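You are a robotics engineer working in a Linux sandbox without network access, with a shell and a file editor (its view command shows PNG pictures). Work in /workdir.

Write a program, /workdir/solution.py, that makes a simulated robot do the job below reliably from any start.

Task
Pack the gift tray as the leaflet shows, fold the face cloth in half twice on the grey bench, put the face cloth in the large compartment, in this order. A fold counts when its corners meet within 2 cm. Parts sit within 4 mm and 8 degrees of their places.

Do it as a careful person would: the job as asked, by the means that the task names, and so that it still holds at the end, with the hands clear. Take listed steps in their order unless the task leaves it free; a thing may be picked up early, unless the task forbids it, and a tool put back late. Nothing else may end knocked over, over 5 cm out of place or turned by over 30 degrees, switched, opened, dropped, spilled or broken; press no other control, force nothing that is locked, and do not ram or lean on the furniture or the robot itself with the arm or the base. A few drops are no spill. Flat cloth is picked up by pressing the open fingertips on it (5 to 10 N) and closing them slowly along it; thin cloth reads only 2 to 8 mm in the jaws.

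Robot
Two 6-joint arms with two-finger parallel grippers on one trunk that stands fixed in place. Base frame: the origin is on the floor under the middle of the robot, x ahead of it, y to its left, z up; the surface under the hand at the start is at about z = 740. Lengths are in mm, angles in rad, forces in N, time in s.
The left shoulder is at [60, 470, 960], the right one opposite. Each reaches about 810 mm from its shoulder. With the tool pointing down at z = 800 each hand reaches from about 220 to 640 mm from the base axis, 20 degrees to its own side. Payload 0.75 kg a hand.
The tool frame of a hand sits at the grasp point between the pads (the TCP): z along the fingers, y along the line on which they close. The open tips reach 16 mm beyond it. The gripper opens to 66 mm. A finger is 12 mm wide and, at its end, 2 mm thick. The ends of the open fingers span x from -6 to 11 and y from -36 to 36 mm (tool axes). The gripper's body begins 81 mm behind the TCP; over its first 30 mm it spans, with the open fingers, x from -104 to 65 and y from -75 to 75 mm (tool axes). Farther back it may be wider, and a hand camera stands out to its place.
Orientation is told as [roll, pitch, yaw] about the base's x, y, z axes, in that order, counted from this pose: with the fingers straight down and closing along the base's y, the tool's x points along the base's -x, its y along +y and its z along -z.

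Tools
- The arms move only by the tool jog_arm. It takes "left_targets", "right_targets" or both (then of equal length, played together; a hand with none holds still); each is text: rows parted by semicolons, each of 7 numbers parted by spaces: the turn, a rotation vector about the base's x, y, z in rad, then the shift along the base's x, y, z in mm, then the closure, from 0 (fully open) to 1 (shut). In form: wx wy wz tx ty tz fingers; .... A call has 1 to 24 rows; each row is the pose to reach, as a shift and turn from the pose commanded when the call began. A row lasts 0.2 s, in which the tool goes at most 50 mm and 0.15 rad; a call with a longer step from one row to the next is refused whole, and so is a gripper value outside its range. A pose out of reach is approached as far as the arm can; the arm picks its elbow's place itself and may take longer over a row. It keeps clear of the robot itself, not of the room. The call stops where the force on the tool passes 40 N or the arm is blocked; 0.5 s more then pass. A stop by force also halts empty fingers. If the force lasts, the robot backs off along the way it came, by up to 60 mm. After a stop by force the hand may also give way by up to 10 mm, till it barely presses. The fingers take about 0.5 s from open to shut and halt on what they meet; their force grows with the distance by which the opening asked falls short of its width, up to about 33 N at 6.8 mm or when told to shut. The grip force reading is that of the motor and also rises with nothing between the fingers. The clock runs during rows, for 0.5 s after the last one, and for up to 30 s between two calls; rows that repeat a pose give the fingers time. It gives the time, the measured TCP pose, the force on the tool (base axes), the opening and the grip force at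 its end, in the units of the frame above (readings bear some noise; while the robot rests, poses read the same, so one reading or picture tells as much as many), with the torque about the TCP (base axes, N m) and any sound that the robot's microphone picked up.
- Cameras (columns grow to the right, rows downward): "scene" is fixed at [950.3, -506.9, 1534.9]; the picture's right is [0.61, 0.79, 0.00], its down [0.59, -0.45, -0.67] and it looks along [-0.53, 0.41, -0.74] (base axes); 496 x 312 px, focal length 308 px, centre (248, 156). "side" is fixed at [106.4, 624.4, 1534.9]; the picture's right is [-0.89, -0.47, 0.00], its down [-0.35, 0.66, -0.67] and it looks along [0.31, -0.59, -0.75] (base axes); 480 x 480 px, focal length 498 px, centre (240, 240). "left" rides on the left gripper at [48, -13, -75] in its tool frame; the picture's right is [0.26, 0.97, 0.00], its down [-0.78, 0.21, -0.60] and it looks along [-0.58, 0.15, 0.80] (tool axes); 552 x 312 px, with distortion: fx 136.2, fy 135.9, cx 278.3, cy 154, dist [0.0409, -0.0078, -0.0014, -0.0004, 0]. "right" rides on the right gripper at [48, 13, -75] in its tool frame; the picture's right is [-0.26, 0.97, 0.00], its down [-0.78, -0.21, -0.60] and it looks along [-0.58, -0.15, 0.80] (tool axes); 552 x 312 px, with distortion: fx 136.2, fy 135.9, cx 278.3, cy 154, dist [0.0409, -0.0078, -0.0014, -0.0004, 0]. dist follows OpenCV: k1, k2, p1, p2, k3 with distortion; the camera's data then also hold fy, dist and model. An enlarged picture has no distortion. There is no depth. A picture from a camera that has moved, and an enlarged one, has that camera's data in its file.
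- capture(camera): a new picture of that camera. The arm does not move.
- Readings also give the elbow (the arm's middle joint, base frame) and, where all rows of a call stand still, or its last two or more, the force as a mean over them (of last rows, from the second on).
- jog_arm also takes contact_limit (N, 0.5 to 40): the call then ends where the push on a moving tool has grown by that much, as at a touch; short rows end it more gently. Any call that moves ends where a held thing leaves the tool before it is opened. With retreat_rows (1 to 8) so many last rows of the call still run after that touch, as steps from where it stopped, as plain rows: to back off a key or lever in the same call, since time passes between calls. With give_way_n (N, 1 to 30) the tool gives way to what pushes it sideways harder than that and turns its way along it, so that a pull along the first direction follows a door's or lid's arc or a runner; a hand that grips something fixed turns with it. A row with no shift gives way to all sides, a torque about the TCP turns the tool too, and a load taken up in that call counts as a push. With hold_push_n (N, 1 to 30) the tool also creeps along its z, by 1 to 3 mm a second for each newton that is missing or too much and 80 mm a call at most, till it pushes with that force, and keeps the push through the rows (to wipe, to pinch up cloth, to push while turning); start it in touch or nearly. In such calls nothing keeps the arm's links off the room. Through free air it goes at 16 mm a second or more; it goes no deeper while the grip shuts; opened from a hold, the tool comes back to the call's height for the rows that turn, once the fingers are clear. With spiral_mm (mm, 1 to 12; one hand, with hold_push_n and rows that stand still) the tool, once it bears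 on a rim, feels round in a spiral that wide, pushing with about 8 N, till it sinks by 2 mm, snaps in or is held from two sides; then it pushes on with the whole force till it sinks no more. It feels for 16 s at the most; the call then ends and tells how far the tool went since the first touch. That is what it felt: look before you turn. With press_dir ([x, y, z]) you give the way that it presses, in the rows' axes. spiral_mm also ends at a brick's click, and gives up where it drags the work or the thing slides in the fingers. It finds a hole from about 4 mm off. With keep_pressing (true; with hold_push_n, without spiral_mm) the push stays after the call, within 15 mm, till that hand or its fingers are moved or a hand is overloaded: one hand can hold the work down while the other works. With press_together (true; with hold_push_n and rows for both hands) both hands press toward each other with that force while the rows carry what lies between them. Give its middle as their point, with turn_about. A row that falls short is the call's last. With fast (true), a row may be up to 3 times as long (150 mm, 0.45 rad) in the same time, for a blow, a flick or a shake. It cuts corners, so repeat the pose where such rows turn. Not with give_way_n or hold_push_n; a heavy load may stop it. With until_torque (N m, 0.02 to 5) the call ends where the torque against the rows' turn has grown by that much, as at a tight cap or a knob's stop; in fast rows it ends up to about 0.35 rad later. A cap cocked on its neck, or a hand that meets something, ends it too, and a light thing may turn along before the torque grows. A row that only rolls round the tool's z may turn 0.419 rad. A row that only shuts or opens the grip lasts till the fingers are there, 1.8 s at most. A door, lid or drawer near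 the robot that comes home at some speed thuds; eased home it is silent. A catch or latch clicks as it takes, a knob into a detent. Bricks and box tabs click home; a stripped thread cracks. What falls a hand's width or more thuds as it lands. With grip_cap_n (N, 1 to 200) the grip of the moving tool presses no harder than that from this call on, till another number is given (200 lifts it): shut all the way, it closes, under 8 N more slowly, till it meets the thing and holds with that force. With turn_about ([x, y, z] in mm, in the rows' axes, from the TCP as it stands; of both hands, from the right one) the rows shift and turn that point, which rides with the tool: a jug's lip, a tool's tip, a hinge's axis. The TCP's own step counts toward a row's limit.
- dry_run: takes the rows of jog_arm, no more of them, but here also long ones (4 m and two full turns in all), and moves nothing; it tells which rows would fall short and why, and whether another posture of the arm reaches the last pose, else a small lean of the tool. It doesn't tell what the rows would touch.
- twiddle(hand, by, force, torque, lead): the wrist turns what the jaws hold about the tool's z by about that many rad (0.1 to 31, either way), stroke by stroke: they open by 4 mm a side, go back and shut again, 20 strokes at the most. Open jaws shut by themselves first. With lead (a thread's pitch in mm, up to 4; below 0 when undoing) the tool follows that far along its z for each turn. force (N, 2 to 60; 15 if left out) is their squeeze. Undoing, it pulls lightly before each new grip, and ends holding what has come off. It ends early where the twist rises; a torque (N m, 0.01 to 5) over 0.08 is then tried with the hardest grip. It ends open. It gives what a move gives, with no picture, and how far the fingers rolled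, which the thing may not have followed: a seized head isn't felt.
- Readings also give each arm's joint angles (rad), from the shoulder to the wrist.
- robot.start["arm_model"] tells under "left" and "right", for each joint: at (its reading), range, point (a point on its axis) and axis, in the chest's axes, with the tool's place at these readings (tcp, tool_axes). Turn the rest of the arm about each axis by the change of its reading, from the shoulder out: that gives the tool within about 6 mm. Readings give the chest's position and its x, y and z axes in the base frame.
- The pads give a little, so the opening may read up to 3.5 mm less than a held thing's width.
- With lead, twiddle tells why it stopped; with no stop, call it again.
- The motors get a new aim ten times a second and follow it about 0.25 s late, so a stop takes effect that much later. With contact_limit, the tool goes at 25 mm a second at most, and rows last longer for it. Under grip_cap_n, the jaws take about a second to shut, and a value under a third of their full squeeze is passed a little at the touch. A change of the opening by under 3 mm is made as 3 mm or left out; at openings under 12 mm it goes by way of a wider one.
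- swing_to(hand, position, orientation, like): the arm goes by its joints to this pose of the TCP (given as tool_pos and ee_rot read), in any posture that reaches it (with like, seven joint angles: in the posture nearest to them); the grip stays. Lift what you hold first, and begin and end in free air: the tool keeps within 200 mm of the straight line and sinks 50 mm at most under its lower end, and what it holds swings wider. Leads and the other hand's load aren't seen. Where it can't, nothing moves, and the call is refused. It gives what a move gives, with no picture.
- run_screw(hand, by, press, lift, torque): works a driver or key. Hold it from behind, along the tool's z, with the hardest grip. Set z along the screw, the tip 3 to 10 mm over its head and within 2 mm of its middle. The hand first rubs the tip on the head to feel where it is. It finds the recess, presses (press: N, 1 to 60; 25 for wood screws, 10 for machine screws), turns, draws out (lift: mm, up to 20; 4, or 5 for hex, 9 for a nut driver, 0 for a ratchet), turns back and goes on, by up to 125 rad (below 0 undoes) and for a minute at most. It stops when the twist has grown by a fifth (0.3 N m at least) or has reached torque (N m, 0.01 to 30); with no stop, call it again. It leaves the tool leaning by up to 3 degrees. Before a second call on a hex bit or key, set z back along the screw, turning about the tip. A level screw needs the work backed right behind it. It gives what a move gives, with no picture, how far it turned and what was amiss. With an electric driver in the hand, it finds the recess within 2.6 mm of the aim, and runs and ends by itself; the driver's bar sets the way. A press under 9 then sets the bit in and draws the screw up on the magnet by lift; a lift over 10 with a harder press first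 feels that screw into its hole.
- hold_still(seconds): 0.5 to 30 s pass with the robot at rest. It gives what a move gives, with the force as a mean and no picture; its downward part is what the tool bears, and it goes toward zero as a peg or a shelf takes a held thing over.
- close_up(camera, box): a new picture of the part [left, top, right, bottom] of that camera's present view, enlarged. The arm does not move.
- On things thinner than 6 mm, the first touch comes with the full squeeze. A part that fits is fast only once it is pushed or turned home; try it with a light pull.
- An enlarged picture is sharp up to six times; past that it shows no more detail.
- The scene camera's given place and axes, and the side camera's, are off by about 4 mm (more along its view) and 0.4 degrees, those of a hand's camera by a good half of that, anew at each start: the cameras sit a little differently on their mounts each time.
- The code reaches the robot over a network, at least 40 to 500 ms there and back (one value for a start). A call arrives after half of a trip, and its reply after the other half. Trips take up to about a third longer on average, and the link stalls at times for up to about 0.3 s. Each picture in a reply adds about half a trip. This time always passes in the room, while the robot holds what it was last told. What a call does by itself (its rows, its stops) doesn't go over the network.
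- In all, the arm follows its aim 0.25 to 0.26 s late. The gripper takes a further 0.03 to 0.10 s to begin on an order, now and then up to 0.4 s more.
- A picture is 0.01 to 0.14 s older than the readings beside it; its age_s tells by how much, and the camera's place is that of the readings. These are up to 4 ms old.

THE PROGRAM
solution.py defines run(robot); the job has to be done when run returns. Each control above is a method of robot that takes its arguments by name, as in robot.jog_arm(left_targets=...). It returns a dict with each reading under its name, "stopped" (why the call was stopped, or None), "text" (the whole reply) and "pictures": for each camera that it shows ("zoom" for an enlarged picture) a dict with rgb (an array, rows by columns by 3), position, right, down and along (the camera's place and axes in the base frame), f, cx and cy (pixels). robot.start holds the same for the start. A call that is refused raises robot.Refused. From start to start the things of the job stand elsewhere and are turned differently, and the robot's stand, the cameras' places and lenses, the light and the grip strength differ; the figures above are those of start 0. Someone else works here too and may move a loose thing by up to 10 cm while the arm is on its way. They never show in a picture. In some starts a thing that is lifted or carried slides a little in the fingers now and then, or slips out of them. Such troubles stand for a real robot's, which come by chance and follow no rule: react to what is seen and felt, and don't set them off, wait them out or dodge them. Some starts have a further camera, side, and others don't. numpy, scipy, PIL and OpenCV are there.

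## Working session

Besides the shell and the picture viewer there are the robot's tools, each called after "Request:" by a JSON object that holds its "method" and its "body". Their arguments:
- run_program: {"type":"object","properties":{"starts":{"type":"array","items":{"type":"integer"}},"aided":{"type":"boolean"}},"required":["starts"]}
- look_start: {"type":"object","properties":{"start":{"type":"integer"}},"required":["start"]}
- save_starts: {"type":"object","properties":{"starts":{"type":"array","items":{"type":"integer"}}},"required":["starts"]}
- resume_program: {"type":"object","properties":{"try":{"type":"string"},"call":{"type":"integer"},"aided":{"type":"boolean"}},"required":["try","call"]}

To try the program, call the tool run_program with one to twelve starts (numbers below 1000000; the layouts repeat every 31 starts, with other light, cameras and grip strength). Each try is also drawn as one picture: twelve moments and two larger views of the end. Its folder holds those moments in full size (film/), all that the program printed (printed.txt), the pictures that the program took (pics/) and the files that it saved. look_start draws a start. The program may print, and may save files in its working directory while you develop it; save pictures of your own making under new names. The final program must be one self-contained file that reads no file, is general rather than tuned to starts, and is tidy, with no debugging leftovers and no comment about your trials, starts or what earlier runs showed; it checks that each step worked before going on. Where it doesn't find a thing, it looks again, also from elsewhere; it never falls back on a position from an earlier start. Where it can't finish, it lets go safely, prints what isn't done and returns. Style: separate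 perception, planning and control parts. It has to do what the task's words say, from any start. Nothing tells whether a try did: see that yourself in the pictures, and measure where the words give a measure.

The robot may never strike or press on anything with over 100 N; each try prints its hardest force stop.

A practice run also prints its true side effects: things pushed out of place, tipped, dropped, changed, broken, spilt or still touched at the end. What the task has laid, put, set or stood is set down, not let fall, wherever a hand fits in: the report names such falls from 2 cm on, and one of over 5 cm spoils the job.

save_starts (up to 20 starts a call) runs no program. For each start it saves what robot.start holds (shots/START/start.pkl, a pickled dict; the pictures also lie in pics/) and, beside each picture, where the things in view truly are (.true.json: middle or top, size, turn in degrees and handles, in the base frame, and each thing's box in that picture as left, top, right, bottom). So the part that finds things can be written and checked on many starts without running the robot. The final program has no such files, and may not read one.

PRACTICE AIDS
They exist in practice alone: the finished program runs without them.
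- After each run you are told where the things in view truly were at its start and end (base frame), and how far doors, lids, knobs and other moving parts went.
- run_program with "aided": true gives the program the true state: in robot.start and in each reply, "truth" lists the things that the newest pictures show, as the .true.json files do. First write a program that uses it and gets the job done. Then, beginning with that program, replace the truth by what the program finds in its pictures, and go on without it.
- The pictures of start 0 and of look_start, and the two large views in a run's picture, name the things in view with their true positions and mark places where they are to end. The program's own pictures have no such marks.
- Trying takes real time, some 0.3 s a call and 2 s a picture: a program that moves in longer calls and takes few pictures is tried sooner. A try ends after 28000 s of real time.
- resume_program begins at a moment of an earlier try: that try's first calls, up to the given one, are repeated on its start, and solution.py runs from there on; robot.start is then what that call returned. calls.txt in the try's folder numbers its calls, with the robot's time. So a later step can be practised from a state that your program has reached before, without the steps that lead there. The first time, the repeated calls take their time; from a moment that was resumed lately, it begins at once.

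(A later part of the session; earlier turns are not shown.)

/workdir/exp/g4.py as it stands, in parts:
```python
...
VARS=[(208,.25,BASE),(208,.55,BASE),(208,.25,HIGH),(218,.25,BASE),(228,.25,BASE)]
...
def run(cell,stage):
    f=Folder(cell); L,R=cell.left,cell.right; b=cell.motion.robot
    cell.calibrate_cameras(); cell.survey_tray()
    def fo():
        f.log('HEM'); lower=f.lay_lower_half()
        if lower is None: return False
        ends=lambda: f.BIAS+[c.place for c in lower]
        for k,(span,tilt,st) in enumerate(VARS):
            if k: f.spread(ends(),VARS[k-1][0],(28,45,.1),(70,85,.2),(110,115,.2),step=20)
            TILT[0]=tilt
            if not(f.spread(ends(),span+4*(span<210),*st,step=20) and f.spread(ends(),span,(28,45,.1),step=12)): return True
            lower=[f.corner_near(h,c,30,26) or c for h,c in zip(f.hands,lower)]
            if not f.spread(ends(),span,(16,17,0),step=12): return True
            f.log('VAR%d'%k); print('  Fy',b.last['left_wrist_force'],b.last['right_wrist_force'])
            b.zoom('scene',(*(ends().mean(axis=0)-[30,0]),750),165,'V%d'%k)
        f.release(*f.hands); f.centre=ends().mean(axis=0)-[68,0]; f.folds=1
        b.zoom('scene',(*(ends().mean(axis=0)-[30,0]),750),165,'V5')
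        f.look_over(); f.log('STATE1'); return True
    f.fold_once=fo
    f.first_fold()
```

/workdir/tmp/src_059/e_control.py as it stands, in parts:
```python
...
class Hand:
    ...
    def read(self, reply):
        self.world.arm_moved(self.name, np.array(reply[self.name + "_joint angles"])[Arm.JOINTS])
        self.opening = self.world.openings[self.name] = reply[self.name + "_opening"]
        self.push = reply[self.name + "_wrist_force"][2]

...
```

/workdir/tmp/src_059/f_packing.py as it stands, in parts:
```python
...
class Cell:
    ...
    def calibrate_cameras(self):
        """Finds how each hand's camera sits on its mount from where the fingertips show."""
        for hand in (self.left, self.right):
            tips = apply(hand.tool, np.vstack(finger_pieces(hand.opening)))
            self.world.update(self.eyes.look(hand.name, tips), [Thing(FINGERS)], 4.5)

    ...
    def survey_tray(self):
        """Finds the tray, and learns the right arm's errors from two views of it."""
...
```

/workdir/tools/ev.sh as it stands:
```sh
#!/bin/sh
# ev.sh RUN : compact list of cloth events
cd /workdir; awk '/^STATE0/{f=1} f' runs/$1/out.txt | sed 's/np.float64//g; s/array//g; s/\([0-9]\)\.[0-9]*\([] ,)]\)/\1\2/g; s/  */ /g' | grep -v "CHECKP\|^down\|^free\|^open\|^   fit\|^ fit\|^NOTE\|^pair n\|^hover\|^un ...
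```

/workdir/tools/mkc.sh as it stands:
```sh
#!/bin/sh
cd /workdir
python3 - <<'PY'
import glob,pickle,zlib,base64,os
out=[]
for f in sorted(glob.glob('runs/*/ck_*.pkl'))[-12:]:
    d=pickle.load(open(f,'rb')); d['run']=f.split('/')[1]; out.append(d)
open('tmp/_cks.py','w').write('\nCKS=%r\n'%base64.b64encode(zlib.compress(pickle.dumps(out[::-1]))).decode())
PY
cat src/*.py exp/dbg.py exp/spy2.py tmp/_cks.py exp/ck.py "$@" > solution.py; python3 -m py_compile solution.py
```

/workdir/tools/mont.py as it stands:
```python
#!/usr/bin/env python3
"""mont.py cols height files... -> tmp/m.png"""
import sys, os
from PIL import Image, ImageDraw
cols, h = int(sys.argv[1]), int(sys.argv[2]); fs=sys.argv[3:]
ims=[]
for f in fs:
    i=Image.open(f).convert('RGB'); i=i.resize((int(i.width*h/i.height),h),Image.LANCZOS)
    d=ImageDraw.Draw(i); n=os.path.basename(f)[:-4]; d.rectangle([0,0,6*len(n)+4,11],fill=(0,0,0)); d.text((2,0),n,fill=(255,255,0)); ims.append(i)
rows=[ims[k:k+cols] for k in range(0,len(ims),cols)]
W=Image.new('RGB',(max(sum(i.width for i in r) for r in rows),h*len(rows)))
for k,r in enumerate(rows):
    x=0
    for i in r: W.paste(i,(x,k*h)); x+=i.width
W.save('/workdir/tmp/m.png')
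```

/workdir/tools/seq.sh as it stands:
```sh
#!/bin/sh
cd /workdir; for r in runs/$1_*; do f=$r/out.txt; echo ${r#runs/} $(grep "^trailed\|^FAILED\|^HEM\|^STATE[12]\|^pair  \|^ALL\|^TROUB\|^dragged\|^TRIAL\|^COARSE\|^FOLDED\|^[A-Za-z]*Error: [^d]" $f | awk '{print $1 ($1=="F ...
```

Request:
{"method": "run_program", "body": {"starts": [126,127,128,130,131,135,139,150,524,153,144,159], "aided": true}}

```text
start 126: the program ran to its end; ended at 118 s after 76 calls; force stops 0; side effects: face cloth is still touched; picture: runs/061_start126/film.png
truly, at the start (base frame, mm): soap dish middle [332.0, 244.0, 749.0], turned 38.0 degrees; slatted rack middle [315.0, 426.0, 751.0], turned 102.0 degrees; guest soap middle [497.0, 172.0, 751.0], turned -167.0 degrees; tea light middle [480.0, 304.0, 752.0], turned 33.0 degrees; tea light middle [517.0, 377.0, 752.0], turned 45.0 degrees; face cloth middle [439.0, -68.0, 761.0], its own corners [[454.0, 7.0, 746.0], [382.0, -65.0, 743.0], [433.0, -209.0, 743.0], [532.0, -2.0, 744.0]], 34% lying open; grey bench top [632.0, -52.0, 740.0], turned -90.0 degrees; large compartment top [477.0, -352.0, 744.0], turned -90.0 degrees; gift tray middle [427.0, -352.0, 754.0], turned -90.0 degrees
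truly, at the end (base frame, mm): soap dish middle [332.0, 244.0, 749.0], turned 38.0 degrees; slatted rack middle [315.0, 426.0, 751.0], turned 102.0 degrees; guest soap middle [497.0, 172.0, 751.0], turned -167.0 degrees; tea light middle [480.0, 304.0, 752.0], turned 33.0 degrees; tea light middle [517.0, 377.0, 752.0], turned 45.0 degrees; face cloth middle [282.0, -35.0, 774.0], its own corners [[391.0, 103.0, 743.0], [390.0, -171.0, 743.0], [254.0, -141.0, 856.0], [250.0, 80.0, 853.0]], 63% lying open; grey bench top [632.0, -52.0, 740.0], turned -90.0 degrees; large compartment top [477.0, -352.0, 744.0], turned -90.0 degrees; gift tray middle [427.0, -352.0, 754.0], turned -90.0 degrees

start 127: the program ran to its end; ended at 135 s after 73 calls; force stops 0; side effects: face cloth is still touched; picture: runs/061_start127/film.png
truly, at the start (base frame, mm): soap dish middle [610.0, 412.0, 749.0], turned 108.0 degrees; slatted rack middle [307.0, 568.0, 751.0], turned 120.0 degrees; guest soap middle [357.0, 379.0, 751.0], turned 60.0 degrees; tea light middle [526.0, 274.0, 752.0], turned 15.0 degrees; tea light middle [358.0, 228.0, 752.0], turned -143.0 degrees; face cloth middle [471.0, 20.0, 760.0], its own corners [[496.0, 93.0, 747.0], [416.0, 32.0, 743.0], [442.0, -121.0, 743.0], [564.0, 77.0, 745.0]], 34% lying open; grey bench top [632.0, 48.0, 740.0], turned -90.0 degrees; large compartment top [477.0, -252.0, 744.0], turned -90.0 degrees; gift tray middle [427.0, -252.0, 754.0], turned -90.0 degrees
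truly, at the end (base frame, mm): soap dish middle [610.0, 412.0, 749.0], turned 108.0 degrees; slatted rack middle [307.0, 568.0, 751.0], turned 120.0 degrees; guest soap middle [357.0, 379.0, 751.0], turned 60.0 degrees; tea light middle [526.0, 274.0, 752.0], turned 15.0 degrees; tea light middle [358.0, 228.0, 752.0], turned -143.0 degrees; face cloth middle [326.0, 54.0, 767.0], its own corners [[407.0, 199.0, 743.0], [429.0, -72.0, 743.0], [354.0, -52.0, 845.0], [315.0, 171.0, 857.0]], 56% lying open; grey bench top [632.0, 48.0, 740.0], turned -90.0 degrees; large compartment top [477.0, -252.0, 744.0], turned -90.0 degrees; gift tray middle [427.0, -252.0, 754.0], turned -90.0 degrees

start 128: the program ran to its end; ended at 143 s after 79 calls; force stops 0; side effects: face cloth is still touched; picture: runs/061_start128/film.png
truly, at the start (base frame, mm): soap dish middle [391.0, 277.0, 749.0], turned -69.0 degrees; slatted rack middle [366.0, 428.0, 751.0], turned 73.0 degrees; guest soap middle [474.0, 166.0, 751.0], turned -1.0 degrees; tea light middle [379.0, 128.0, 752.0], turned -151.0 degrees; tea light middle [475.0, 435.0, 752.0], turned -123.0 degrees; face cloth middle [416.0, -56.0, 762.0], its own corners [[454.0, 12.0, 744.0], [368.0, -36.0, 743.0], [374.0, -193.0, 743.0], [519.0, -22.0, 744.0]], 33% lying open; grey bench top [632.0, -52.0, 740.0], turned -90.0 degrees; large compartment top [477.0, -352.0, 744.0], turned -90.0 degrees; gift tray middle [427.0, -352.0, 754.0], turned -90.0 degrees
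truly, at the end (base frame, mm): soap dish middle [391.0, 277.0, 749.0], turned -69.0 degrees; slatted rack middle [366.0, 428.0, 751.0], turned 73.0 degrees; guest soap middle [474.0, 166.0, 751.0], turned -1.0 degrees; tea light middle [379.0, 128.0, 752.0], turned -151.0 degrees; tea light middle [475.0, 435.0, 752.0], turned -123.0 degrees; face cloth middle [295.0, -48.0, 768.0], its own corners [[403.0, 93.0, 744.0], [405.0, -182.0, 743.0], [278.0, -150.0, 854.0], [256.0, 67.0, 861.0]], 65% lying open; grey bench top [632.0, -52.0, 740.0], turned -90.0 degrees; large compartment top [477.0, -352.0, 744.0], turned -90.0 degrees; gift tray middle [427.0, -352.0, 754.0], turned -90.0 degrees

start 130: the program ran to its end; ended at 123 s after 78 calls; force stops 0; side effects: face cloth is still touched; picture: runs/061_start130/film.png
truly, at the start (base frame, mm): soap dish middle [443.0, 152.0, 749.0], turned -110.0 degrees; slatted rack middle [340.0, 263.0, 751.0], turned -92.0 degrees; guest soap middle [519.0, 275.0, 751.0], turned -11.0 degrees; tea light middle [498.0, 359.0, 752.0], turned 132.0 degrees; tea light middle [503.0, 432.0, 752.0], turned 67.0 degrees; face cloth middle [460.0, -46.0, 762.0], its own corners [[503.0, 3.0, 743.0], [407.0, -23.0, 743.0], [407.0, -186.0, 743.0], [539.0, -3.0, 743.0]], 33% lying open; grey bench top [682.0, -52.0, 740.0], turned -90.0 degrees; large compartment top [527.0, -352.0, 744.0], turned -90.0 degrees
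truly, at the end (base frame, mm): soap dish middle [443.0, 168.0, 749.0], turned -108.0 degrees; slatted rack middle [340.0, 263.0, 751.0], turned -92.0 degrees; guest soap middle [519.0, 275.0, 751.0], turned -11.0 degrees; tea light middle [498.0, 359.0, 752.0], turned 132.0 degrees; tea light middle [503.0, 432.0, 752.0], turned 67.0 degrees; face cloth middle [353.0, -43.0, 773.0], its own corners [[465.0, 88.0, 745.0], [449.0, -185.0, 743.0], [327.0, -142.0, 855.0], [337.0, 80.0, 865.0]], 61% lying open; grey bench top [682.0, -52.0, 740.0], turned -90.0 degrees; large compartment top [527.0, -352.0, 744.0], turned -90.0 degrees; gift tray middle [477.0, -352.0, 754.0], turned -90.0 degrees

start 131: the program ran to its end; ended at 105 s after 57 calls; force stops 0; side effects: face cloth is still touched; picture: runs/061_start131/film.png
truly, at the start (base frame, mm): soap dish middle [301.0, 182.0, 749.0], turned -129.0 degrees; slatted rack middle [510.0, 252.0, 751.0], turned -116.0 degrees; guest soap middle [309.0, 349.0, 751.0], turned 35.0 degrees; tea light middle [376.0, 482.0, 752.0], turned 18.0 degrees; tea light middle [411.0, 281.0, 752.0], turned -50.0 degrees; face cloth middle [445.0, 32.0, 761.0], its own corners [[448.0, 115.0, 746.0], [391.0, 28.0, 743.0], [464.0, -109.0, 743.0], [519.0, 110.0, 745.0]], 34% lying open; grey bench top [632.0, -2.0, 740.0], turned -90.0 degrees; large compartment top [477.0, -302.0, 744.0], turned -90.0 degrees; gift tray middle [427.0, -302.0, 754.0], turned -90.0 degrees; gift leaflet middle [763.0, 128.0, 873.0], turned -100.0 degrees
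truly, at the end (base frame, mm): soap dish middle [301.0, 182.0, 749.0], turned -129.0 degrees; slatted rack middle [510.0, 252.0, 751.0], turned -116.0 degrees; guest soap middle [309.0, 349.0, 751.0], turned 35.0 degrees; tea light middle [376.0, 482.0, 752.0], turned 18.0 degrees; tea light middle [411.0, 281.0, 752.0], turned -50.0 degrees; face cloth middle [326.0, 9.0, 771.0], its own corners [[422.0, 152.0, 743.0], [429.0, -125.0, 743.0], [311.0, -99.0, 852.0], [312.0, 128.0, 859.0]], 58% lying open; grey bench top [632.0, -2.0, 740.0], turned -90.0 degrees; large compartment top [477.0, -302.0, 744.0], turned -90.0 degrees; gift tray middle [427.0, -302.0, 754.0], turned -90.0 degrees

start 135: the program ran to its end; ended at 135 s after 74 calls; force stops 0; side effects: face cloth is still touched; picture: runs/061_start135/film.png
truly, at the start (base frame, mm): soap dish middle [661.0, 160.0, 749.0], turned 180.0 degrees; slatted rack middle [433.0, 351.0, 751.0], turned -54.0 degrees; guest soap middle [534.0, 427.0, 751.0], turned 79.0 degrees; tea light middle [524.0, 232.0, 752.0], turned 161.0 degrees; tea light middle [543.0, 169.0, 752.0], turned -166.0 degrees; face cloth middle [566.0, -45.0, 762.0], its own corners [[570.0, 34.0, 743.0], [516.0, -53.0, 743.0], [584.0, -185.0, 743.0], [647.0, 34.0, 745.0]], 33% lying open; grey bench top [682.0, -52.0, 740.0], turned -90.0 degrees; large compartment top [527.0, -352.0, 744.0], turned -90.0 degrees; gift tray middle [477.0, -352.0, 754.0], turned -90.0 degrees
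truly, at the end (base frame, mm): soap dish middle [661.0, 160.0, 749.0], turned 180.0 degrees; slatted rack middle [433.0, 351.0, 751.0], turned -54.0 degrees; guest soap middle [534.0, 427.0, 751.0], turned 79.0 degrees; tea light middle [524.0, 232.0, 752.0], turned 161.0 degrees; tea light middle [543.0, 170.0, 752.0], turned -166.0 degrees; face cloth middle [353.0, -47.0, 770.0], its own corners [[452.0, 97.0, 744.0], [470.0, -176.0, 743.0], [350.0, -150.0, 850.0], [299.0, 70.0, 861.0]], 64% lying open; grey bench top [682.0, -52.0, 740.0], turned -90.0 degrees; large compartment top [527.0, -352.0, 744.0], turned -90.0 degrees; gift tray middle [477.0, -352.0, 754.0], turned -90.0 degrees

start 139: the program ran to its end; ended at 79 s after 55 calls; force stops 0; side effects: face cloth is still touched; picture: runs/061_start139/film.png
truly, at the start (base frame, mm): soap dish middle [567.0, 146.0, 749.0], turned -96.0 degrees; slatted rack middle [327.0, 319.0, 751.0], turned -70.0 degrees; guest soap middle [325.0, 197.0, 751.0], turned -11.0 degrees; tea light middle [464.0, 209.0, 752.0], turned 17.0 degrees; tea light middle [520.0, 443.0, 752.0], turned 109.0 degrees; face cloth middle [430.0, -28.0, 762.0], its own corners [[435.0, 53.0, 749.0], [376.0, -32.0, 743.0], [452.0, -169.0, 743.0], [499.0, 48.0, 745.0]], 33% lying open; grey bench top [632.0, -52.0, 740.0], turned -90.0 degrees; large compartment top [477.0, -352.0, 744.0], turned -90.0 degrees; gift tray middle [427.0, -352.0, 754.0], turned -90.0 degrees
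truly, at the end (base frame, mm): soap dish middle [567.0, 146.0, 749.0], turned -96.0 degrees; slatted rack middle [327.0, 319.0, 751.0], turned -70.0 degrees; guest soap middle [325.0, 197.0, 751.0], turned -11.0 degrees; tea light middle [464.0, 209.0, 752.0], turned 17.0 degrees; tea light middle [520.0, 443.0, 752.0], turned 109.0 degrees; face cloth middle [291.0, -35.0, 772.0], its own corners [[398.0, 107.0, 743.0], [403.0, -168.0, 743.0], [275.0, -142.0, 850.0], [254.0, 82.0, 846.0]], 65% lying open; grey bench top [632.0, -52.0, 740.0], turned -90.0 degrees; large compartment top [477.0, -352.0, 744.0], turned -90.0 degrees; gift tray middle [427.0, -352.0, 754.0], turned -90.0 degrees

start 150: the program ran to its end; ended at 325 s after 155 calls; force stops 0; side effects: face cloth is still touched; picture: runs/061_start150/film.png
truly, at the start (base frame, mm): soap dish middle [535.0, 165.0, 749.0], turned 137.0 degrees; slatted rack middle [426.0, 453.0, 751.0], turned 89.0 degrees; guest soap middle [383.0, 191.0, 751.0], turned 51.0 degrees; tea light middle [456.0, 271.0, 752.0], turned -164.0 degrees; tea light middle [420.0, 341.0, 752.0], turned 137.0 degrees; face cloth middle [546.0, -63.0, 760.0], its own corners [[571.0, 9.0, 745.0], [491.0, -48.0, 743.0], [515.0, -203.0, 743.0], [636.0, -7.0, 743.0]], 34% lying open; grey bench top [632.0, -52.0, 740.0], turned -90.0 degrees; large compartment top [477.0, -352.0, 744.0], turned -90.0 degrees; gift tray middle [427.0, -352.0, 754.0], turned -90.0 degrees; gift leaflet middle [745.0, -151.0, 873.0], turned -85.0 degrees
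truly, at the end (base frame, mm): soap dish middle [555.0, 165.0, 749.0], turned 144.0 degrees; slatted rack middle [426.0, 453.0, 751.0], turned 89.0 degrees; guest soap middle [383.0, 191.0, 751.0], turned 51.0 degrees; tea light middle [456.0, 271.0, 752.0], turned -164.0 degrees; tea light middle [420.0, 341.0, 752.0], turned 137.0 degrees; face cloth middle [360.0, 6.0, 745.0], its own corners [[487.0, 136.0, 743.0], [465.0, -118.0, 759.0], [319.0, -125.0, 760.0], [332.0, 142.0, 757.0]], 75% lying open; grey bench top [632.0, -52.0, 740.0], turned -90.0 degrees; large compartment top [477.0, -352.0, 744.0], turned -90.0 degrees; gift tray middle [427.0, -352.0, 754.0], turned -90.0 degrees; gift leaflet middle [745.0, -151.0, 873.0], turned -85.0 degrees

start 524: the program ran to its end; ended at 111 s after 76 calls; force stops 0; side effects: face cloth is still touched; picture: runs/061_start524/film.png
truly, at the start (base frame, mm): soap dish middle [350.0, 416.0, 749.0], turned -36.0 degrees; slatted rack middle [595.0, 252.0, 751.0], turned 94.0 degrees; guest soap middle [621.0, 146.0, 751.0], turned 174.0 degrees; tea light middle [572.0, 433.0, 752.0], turned 105.0 degrees; tea light middle [495.0, 340.0, 752.0], turned -143.0 degrees; face cloth middle [459.0, -34.0, 762.0], its own corners [[485.0, 39.0, 745.0], [405.0, -25.0, 743.0], [437.0, -174.0, 743.0], [555.0, 20.0, 744.0]], 33% lying open; grey bench top [682.0, -52.0, 740.0], turned -90.0 degrees; large compartment top [527.0, -352.0, 744.0], turned -90.0 degrees; gift tray middle [477.0, -352.0, 754.0], turned -90.0 degrees
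truly, at the end (base frame, mm): soap dish middle [350.0, 416.0, 749.0], turned -36.0 degrees; slatted rack middle [595.0, 252.0, 751.0], turned 94.0 degrees; guest soap middle [621.0, 146.0, 751.0], turned 174.0 degrees; tea light middle [572.0, 433.0, 752.0], turned 105.0 degrees; tea light middle [495.0, 340.0, 752.0], turned -143.0 degrees; face cloth middle [360.0, -51.0, 771.0], its own corners [[476.0, 82.0, 744.0], [457.0, -194.0, 743.0], [328.0, -153.0, 853.0], [325.0, 69.0, 859.0]], 64% lying open; grey bench top [682.0, -52.0, 740.0], turned -90.0 degrees; large compartment top [527.0, -352.0, 744.0], turned -90.0 degrees; gift tray middle [477.0, -352.0, 754.0], turned -90.0 degrees

start 153: the program ran to its end; ended at 137 s after 73 calls; force stops 0; side effects: face cloth is still touched; picture: runs/061_start153/film.png
truly, at the start (base frame, mm): soap dish middle [429.0, 263.0, 749.0], turned -88.0 degrees; slatted rack middle [488.0, 421.0, 751.0], turned 103.0 degrees; guest soap middle [501.0, 71.0, 751.0], turned 35.0 degrees; tea light middle [310.0, 187.0, 752.0], turned 70.0 degrees; tea light middle [532.0, 263.0, 752.0], turned -94.0 degrees; face cloth middle [491.0, -111.0, 761.0], its own corners [[506.0, -35.0, 747.0], [435.0, -110.0, 743.0], [487.0, -253.0, 743.0], [569.0, -43.0, 746.0]], 34% lying open; grey bench top [632.0, -102.0, 740.0], turned -90.0 degrees; large compartment top [477.0, -402.0, 744.0], turned -90.0 degrees; gift tray middle [427.0, -402.0, 754.0], turned -90.0 degrees; gift leaflet middle [720.0, -220.0, 873.0], turned -85.0 degrees
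truly, at the end (base frame, mm): soap dish middle [429.0, 263.0, 749.0], turned -88.0 degrees; slatted rack middle [488.0, 421.0, 751.0], turned 103.0 degrees; guest soap middle [497.0, 89.0, 751.0], turned 24.0 degrees; tea light middle [310.0, 187.0, 752.0], turned 70.0 degrees; tea light middle [532.0, 263.0, 752.0], turned -94.0 degrees; face cloth middle [306.0, -54.0, 769.0], its own corners [[425.0, 72.0, 744.0], [391.0, -202.0, 743.0], [277.0, -151.0, 854.0], [317.0, 60.0, 853.0]], 61% lying open; grey bench top [632.0, -102.0, 740.0], turned -90.0 degrees; large compartment top [477.0, -402.0, 744.0], turned -90.0 degrees; gift tray middle [427.0, -402.0, 754.0], turned -90.0 degrees

start 144: the program ran to its end; ended at 86 s after 56 calls; force stops 0; side effects: face cloth is still touched; picture: runs/061_start144/film.png
truly, at the start (base frame, mm): soap dish middle [435.0, 368.0, 749.0], turned -65.0 degrees; slatted rack middle [316.0, 386.0, 751.0], turned 32.0 degrees; guest soap middle [438.0, 120.0, 751.0], turned -105.0 degrees; tea light middle [308.0, 168.0, 752.0], turned 154.0 degrees; tea light middle [447.0, 236.0, 752.0], turned 174.0 degrees; face cloth middle [401.0, -76.0, 761.0], its own corners [[419.0, -2.0, 747.0], [347.0, -74.0, 743.0], [394.0, -218.0, 743.0], [488.0, -11.0, 745.0]], 33% lying open; grey bench top [632.0, -102.0, 740.0], turned -90.0 degrees; large compartment top [477.0, -402.0, 744.0], turned -90.0 degrees; gift tray middle [427.0, -402.0, 754.0], turned -90.0 degrees
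truly, at the end (base frame, mm): soap dish middle [435.0, 368.0, 749.0], turned -65.0 degrees; slatted rack middle [316.0, 386.0, 751.0], turned 32.0 degrees; guest soap middle [438.0, 120.0, 751.0], turned -105.0 degrees; tea light middle [308.0, 168.0, 752.0], turned 154.0 degrees; tea light middle [447.0, 236.0, 752.0], turned 174.0 degrees; face cloth middle [315.0, -58.0, 765.0], its own corners [[430.0, 73.0, 744.0], [403.0, -202.0, 743.0], [297.0, -156.0, 850.0], [318.0, 51.0, 847.0]], 61% lying open; grey bench top [632.0, -102.0, 740.0], turned -90.0 degrees; large compartment top [477.0, -402.0, 744.0], turned -90.0 degrees; gift tray middle [427.0, -402.0, 754.0], turned -90.0 degrees

start 159: the program ran to its end; ended at 138 s after 77 calls; force stops 0; side effects: face cloth is still touched; picture: runs/061_start159/film.png
truly, at the start (base frame, mm): soap dish middle [391.0, 277.0, 749.0], turned -69.0 degrees; slatted rack middle [366.0, 428.0, 751.0], turned 73.0 degrees; guest soap middle [474.0, 166.0, 751.0], turned -1.0 degrees; tea light middle [379.0, 128.0, 752.0], turned -151.0 degrees; tea light middle [475.0, 435.0, 752.0], turned -123.0 degrees; face cloth middle [416.0, -56.0, 762.0], its own corners [[454.0, 12.0, 744.0], [368.0, -36.0, 743.0], [374.0, -193.0, 743.0], [519.0, -22.0, 744.0]], 33% lying open; grey bench top [632.0, -52.0, 740.0], turned -90.0 degrees; large compartment top [477.0, -352.0, 744.0], turned -90.0 degrees; gift tray middle [427.0, -352.0, 754.0], turned -90.0 degrees
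truly, at the end (base frame, mm): soap dish middle [391.0, 277.0, 749.0], turned -69.0 degrees; slatted rack middle [366.0, 428.0, 751.0], turned 73.0 degrees; guest soap middle [474.0, 166.0, 751.0], turned -1.0 degrees; tea light middle [379.0, 128.0, 752.0], turned -151.0 degrees; tea light middle [475.0, 435.0, 752.0], turned -123.0 degrees; face cloth middle [298.0, -48.0, 765.0], its own corners [[412.0, 88.0, 743.0], [401.0, -188.0, 743.0], [269.0, -146.0, 851.0], [271.0, 69.0, 855.0]], 64% lying open; grey bench top [632.0, -52.0, 740.0], turned -90.0 degrees; large compartment top [477.0, -352.0, 744.0], turned -90.0 degrees; gift tray middle [427.0, -352.0, 754.0], turned -90.0 degrees
```

```bash
cd /workdir; tail -n 14 runs/061_start126/out.txt | cut -c1-200; for r in runs/061_*; do echo $r $(grep -c "^VAR" $r/out.txt) $(grep "^STOP\|^NOTE" $r/out.txt | tail -1 | cut -c1-140) $(grep Error $r/out.txt | tail -1); done
```

```text
spread   n66 t108 [[383, 103, 743], [395, -171, 743], [352, -162, 846], [341, 60, 844]] 0.48 848.0 | l [337.9  58.5 829.4] o4.6 Fz2 | r [ 340.4 -160.3  832.9] o3.5 Fz4
  near right [ 404.12 -186.  ] [(array([ 389.11, -170.25]), np.float64(92.32081490236287), np.float64(0.2847107635556966))]
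  near left [404.12  86.  ] [(array([375.1 , 102.48]), np.float64(-171.01021296459984), np.float64(0.16289752648322764))]
spread   n69 t111 [[384, 102, 743], [391, -172, 743], [335, -140, 830], [314, 78, 832]] 0.54 834.0 | l [306.6  74.1 819.4] o4.6 Fz2 | r [ 320.6 -139.7  818.2] o3.5 Fz2
spread   n70 t112 [[384, 103, 743], [391, -172, 743], [380, -132, 794], [353, 80, 795]] 0.51 796.0 | l [345.5  75.1 784.4] o4.6 Fz1 | r [ 365.  -131.2  783.3] o3.5 Fz1
  near right [ 389.11 -170.25] [(array([ 384.41, -171.73]), np.float64(89.42710849644637), np.float64(0.4540597685130441))]
  near left [375.1  102.48] [(array([381.79, 100.85]), np.float64(-172.26585711487922), np.float64(0.19271801595430005))]
spread   n73 t114 [[393, 101, 743], [390, -171, 743], [388, -132, 766], [372, 83, 765]] 0.5 766.0 | l [363.8  77.2 755.6] o4.6 Fz2 | r [ 371.6 -131.9  755.4] o3.6 Fz3
VAR0     n73 t114 [[393, 101, 743], [390, -171, 743], [388, -132, 766], [372, 83, 765]] 0.5 766.0 | l [363.8  77.2 755.6] o4.6 Fz2 | r [ 371.6 -131.9  755.4] o3.6 Fz3
  Fy [-5.7, 5.9, 1.5] [-7.1, -4.4, 3.0]
spread   n75 t116 [[392, 103, 743], [390, -171, 743], [295, -136, 868], [280, 76, 867]] 0.55 868.0 | l [271.6  72.2 853.6] o4.6 Fz-2 | r [ 280.7 -134.1  856.2] o3.5 Fz-3
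NOTE 76 right hand out of reach, approached as far as the arm can: row 6 (row 6: joint 6 at its end (1 is at the shoulder); short by 19.0 mm and 0.017 rad)
spread   n76 t118 [[391, 103, 743], [390, -171, 743], [254, -141, 856], [250, 80, 853]] 0.63 856.0 | l [248.7  72.1 844.2] o4.5 Fz1 | r [ 239.7 -138.7  843. ] o3.8 Fz-2
real 356 sim 118
runs/061_start126 1 NOTE 76 right hand out of reach, approached as far as the arm can: row 6 (row 6: joint 6 at its end (1 is at the shoulder); short by 19.0 mm
runs/061_start127 1 NOTE 73 left hand out of reach, approached as far as the arm can: row 8 (row 8: joint 6 at its end (1 is at the shoulder); short by 9.0 mm a
runs/061_start128 1 NOTE 79 right hand out of reach, approached as far as the arm can: row 5 (row 5: joint 6 at its end (1 is at the shoulder); short by 6.0 mm
runs/061_start130 1 NOTE 78 right hand out of reach, approached as far as the arm can: row 6 (row 6: joint 6 at its end (1 is at the shoulder); short by 11.0 mm
runs/061_start131 1 NOTE 57 right hand out of reach, approached as far as the arm can: row 7 (row 7: joint 6 at its end (1 is at the shoulder); short by 17.0 mm
runs/061_start135 1 NOTE 74 right hand out of reach, approached as far as the arm can: row 5 (row 5: joint 6 at its end (1 is at the shoulder); short by 9.0 mm
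runs/061_start139 1 NOTE 55 right hand out of reach, approached as far as the arm can: row 5 (row 5: joint 6 at its end (1 is at the shoulder); short by 4.0 mm
runs/061_start144 1 NOTE 56 right hand out of reach, approached as far as the arm can: row 7 (row 7: joint 6 at its end (1 is at the shoulder); short by 10.0 mm
runs/061_start150 0 STOP 77 stopped in row 3 (right hand): the held thing left the tool; the commanded pose is now the measured one RuntimeError: debug limit
runs/061_start153 1 NOTE 73 right hand out of reach, approached as far as the arm can: row 7 (row 7: joint 6 at its end (1 is at the shoulder); short by 18.0 mm
runs/061_start159 1 NOTE 77 right hand out of reach, approached as far as the arm can: row 5 (row 5: the arm can't take that pose from this posture; short by 4.
runs/061_start524 1 NOTE 76 right hand out of reach, approached as far as the arm can: row 5 (row 5: joint 6 at its end (1 is at the shoulder); short by 4.0 mm
```

```bash
cd /workdir; python3 tools/mont.py 4 380 runs/061_*/z*_V0.png; tools/seq.sh 061 | grep 150; W=170 tools/ev.sh 061_start150 | sed -n 1,24p
```

```text
061_start150 .d.f.ff.C.
```

View /workdir/tmp/m.png

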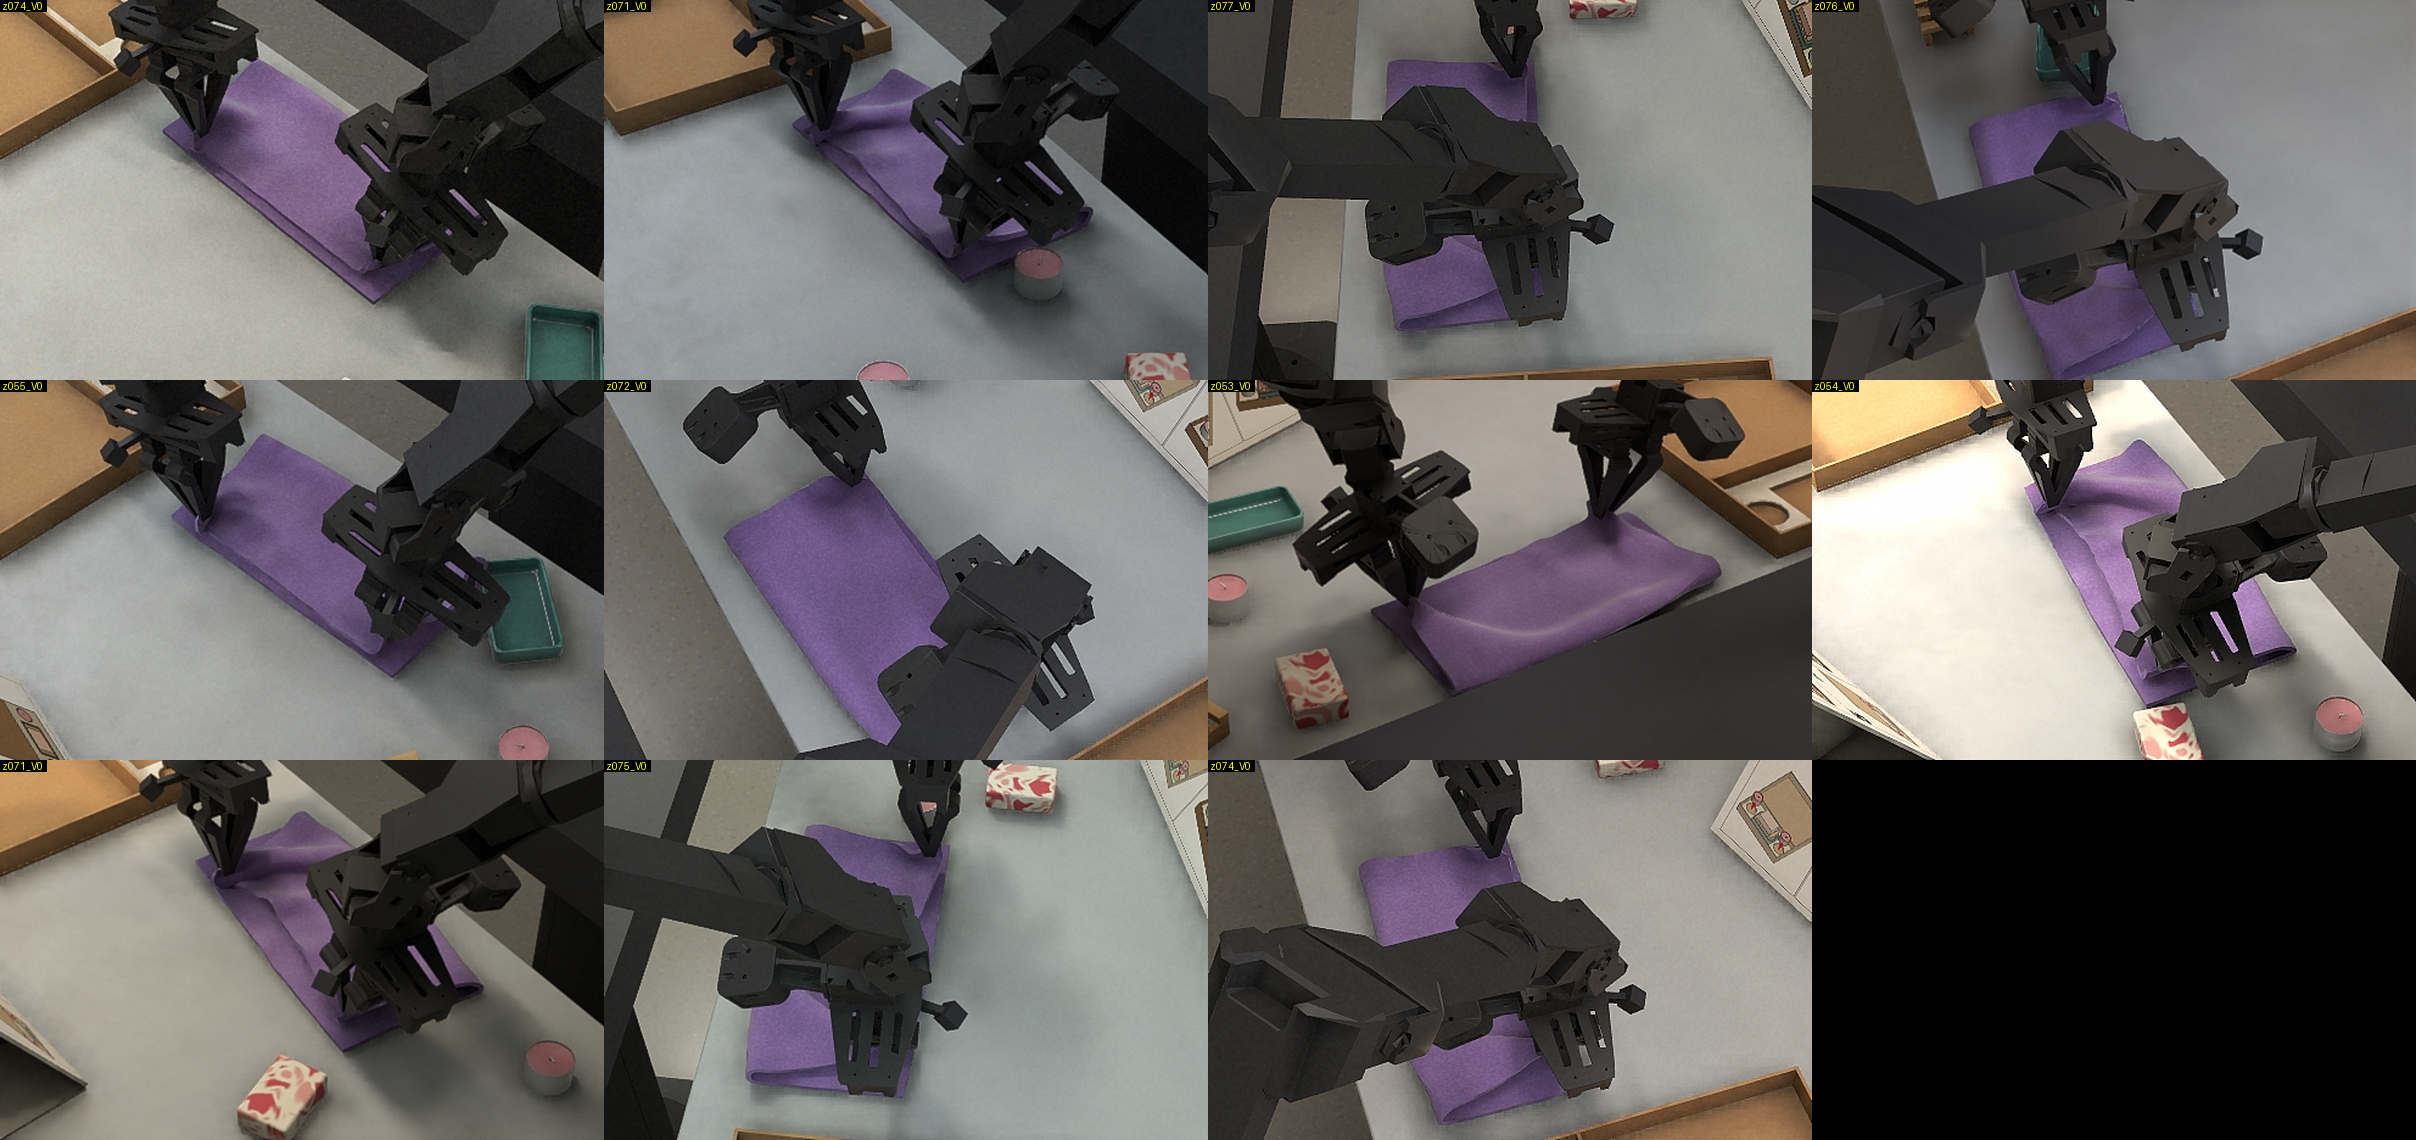

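```bash
cd /workdir; sed -i 's/^LIMIT\[:\]=.*/LIMIT[:]=[200,480]/; s/^VARS=.*/VARS=[(208,.25,BASE),(220,.25,BASE),(232,.25,BASE)]/' exp/g4.py
python3 - <<'EOF'
s=open('exp/g4.py').read()
s=s.replace("    cell.calibrate_cameras(); cell.survey_tray()\n","    cell.calibrate_cameras(); cell.survey_tray()\n    if int(b.start['pictures']['scene']['position'][0]*10)%3==0: VARS.pop()\n")
open('exp/g4.py','w').write(s)
EOF
tools/mkc.sh exp/g4.py; grep -v "^   fit" runs/061_start150/out.txt | cut -c1-210 | sed -n 1,45p | grep -v "^down\|^open\|^free"
```

```text
pair [[(array([ 508.66, -193.77]), np.float64(12.283179630970292), np.float64(5.320881915068691)), (array([635.19, -20.09]), np.float64(181.1378371708837), np.float64(6.172652657715815)), (array([ 611.26, -158.
pair     n19 t32 [[571, 9, 745], [491, -48, 743], [515, -203, 743], [636, -7, 743]] 0.34 797.0 | r [ 479.  -126.9  969.6] o65.9 Fz-4
pinched  n27 t48 [[555, 22, 752], [508, -50, 743], [514, -191, 743], [636, -7, 743]] 0.3 803.0 | r [518.1 -62.7 749. ] o14.8 Fz8
dragged  n28 t51 [[410, 132, 743], [378, 61, 743], [455, -73, 743], [552, 107, 746]] 0.36 804.0 | r [397.9  46.2 755.6] o13.7 Fz2
pair [[(array([436.25, -72.09]), np.float64(33.13809547790089), np.float64(4.820317828667494)), (array([337.95, 121.46]), np.float64(-80.82575475307306), np.float64(4.883223538926475)), (array([544.92,  89.07])
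pair     n38 t79 [[411, 139, 743], [363, 51, 743], [444, -81, 743], [552, 107, 746]] 0.39 800.0 | r [386.2 -13.8 975.4] o65.9 Fz-2
  near right [436.25 -72.09] [(array([436.62, -73.11]), np.float64(32.733164095616026), np.float64(0.4163425418893347))]
  near right [436.62 -73.11] [(array([436.08, -73.47]), np.float64(31.50806395686679), np.float64(0.47693059476125127))]
pinched  n49 t102 [[411, 139, 743], [362, 52, 744], [451, -72, 743], [552, 107, 746]] 0.39 799.0 | r [438.5 -50.3 741.8] o4.1 Fz12
aside    n50 t104 [[411, 139, 743], [360, 55, 744], [458, -64, 756], [552, 107, 746]] 0.41 794.0 | r [437.5 -50.9 754.3] o4.1 Fz-5
  near left [542.94 122.45] [(array([551.19,  97.92]), np.float64(165.36479641282298), np.float64(1.243784825361258))]
  near left [551.19  97.92] []
FAILED   n55 t114 [[411, 139, 743], [360, 55, 744], [458, -64, 758], [552, 107, 746]] 0.41 794.0 | l [532.9  92.3 785.8] o65.9 Fz2 | r [438.2 -50.9 757.6] o4.1 Fz-3
pair [[(array([435.9 , -90.95]), np.float64(40.42322430076577), np.float64(4.434275950840008)), (array([353.39, -22.91]), np.float64(1.3349881175914577), np.float64(5.6094836001526245)), (array([545.6 ,  89.14]
pair     n68 t144 [[411, 139, 743], [360, 55, 744], [442, -101, 747], [552, 107, 746]] 0.44 795.0 | r [392.3 -21.4 974.6] o65.9 Fz-3
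  near right [435.9  -90.95] [(array([436.16, -91.94]), np.float64(39.79277102908996), np.float64(0.15910850461864512))]
  near right [436.16 -91.94] [(array([436.45, -92.44]), np.float64(39.811805978713714), np.float64(0.28533681818956025))]
STOP 77 stopped in row 3 (right hand): the held thing left the tool; the commanded pose is now the measured one
pinched  n78 t163 [[411, 139, 743], [360, 55, 744], [450, -90, 753], [552, 107, 746]] 0.43 795.0 | r [436.3 -70.9 742.1] o4.1 Fz2
aside    n79 t166 [[411, 139, 743], [360, 55, 744], [451, -89, 763], [552, 107, 746]] 0.43 793.0 | r [435.1 -72.7 754.6] o3.3 Fz-4
  near left [545.6   89.14] [(array([551.16,  99.31]), np.float64(165.83388212292832), np.float64(8.349537112128573))]
  near left [551.16  99.31] []
pinched  n90 t190 [[411, 139, 743], [360, 55, 744], [453, -89, 769], [540, 100, 742]] 0.43 793.0 | l [539.7  90.2 747.7] o0.4 Fz13 | r [436.6 -72.5 760. ] o3.3 Fz-3
FAILED   n90 t190 [[411, 139, 743], [360, 55, 744], [453, -89, 769], [540, 100, 742]] 0.43 793.0 | l [539.7  90.2 747.7] o0.4 Fz13 | r [436.6 -72.5 760. ] o3.3 Fz-3
FAILED   n92 t194 [[409, 141, 743], [360, 55, 744], [453, -89, 770], [552, 123, 751]] 0.45 793.0 | l [536.5  90.  808.9] o45.1 Fz-4 | r [436.8 -72.  761.2] o3.3 Fz-3
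pair [[(array([ 434.91, -102.77]), np.float64(41.73098220057295), np.float64(4.339915774862513)), (array([352.47, -23.67]), np.float64(-0.03884591793878545), np.float64(5.516922253113507)), (array([549.08, 108.
pair     n105 t223 [[409, 141, 743], [360, 55, 744], [442, -113, 749], [552, 123, 751]] 0.48 793.0 | r [395.1 -18.6 970.8] o65.9 Fz-3
```

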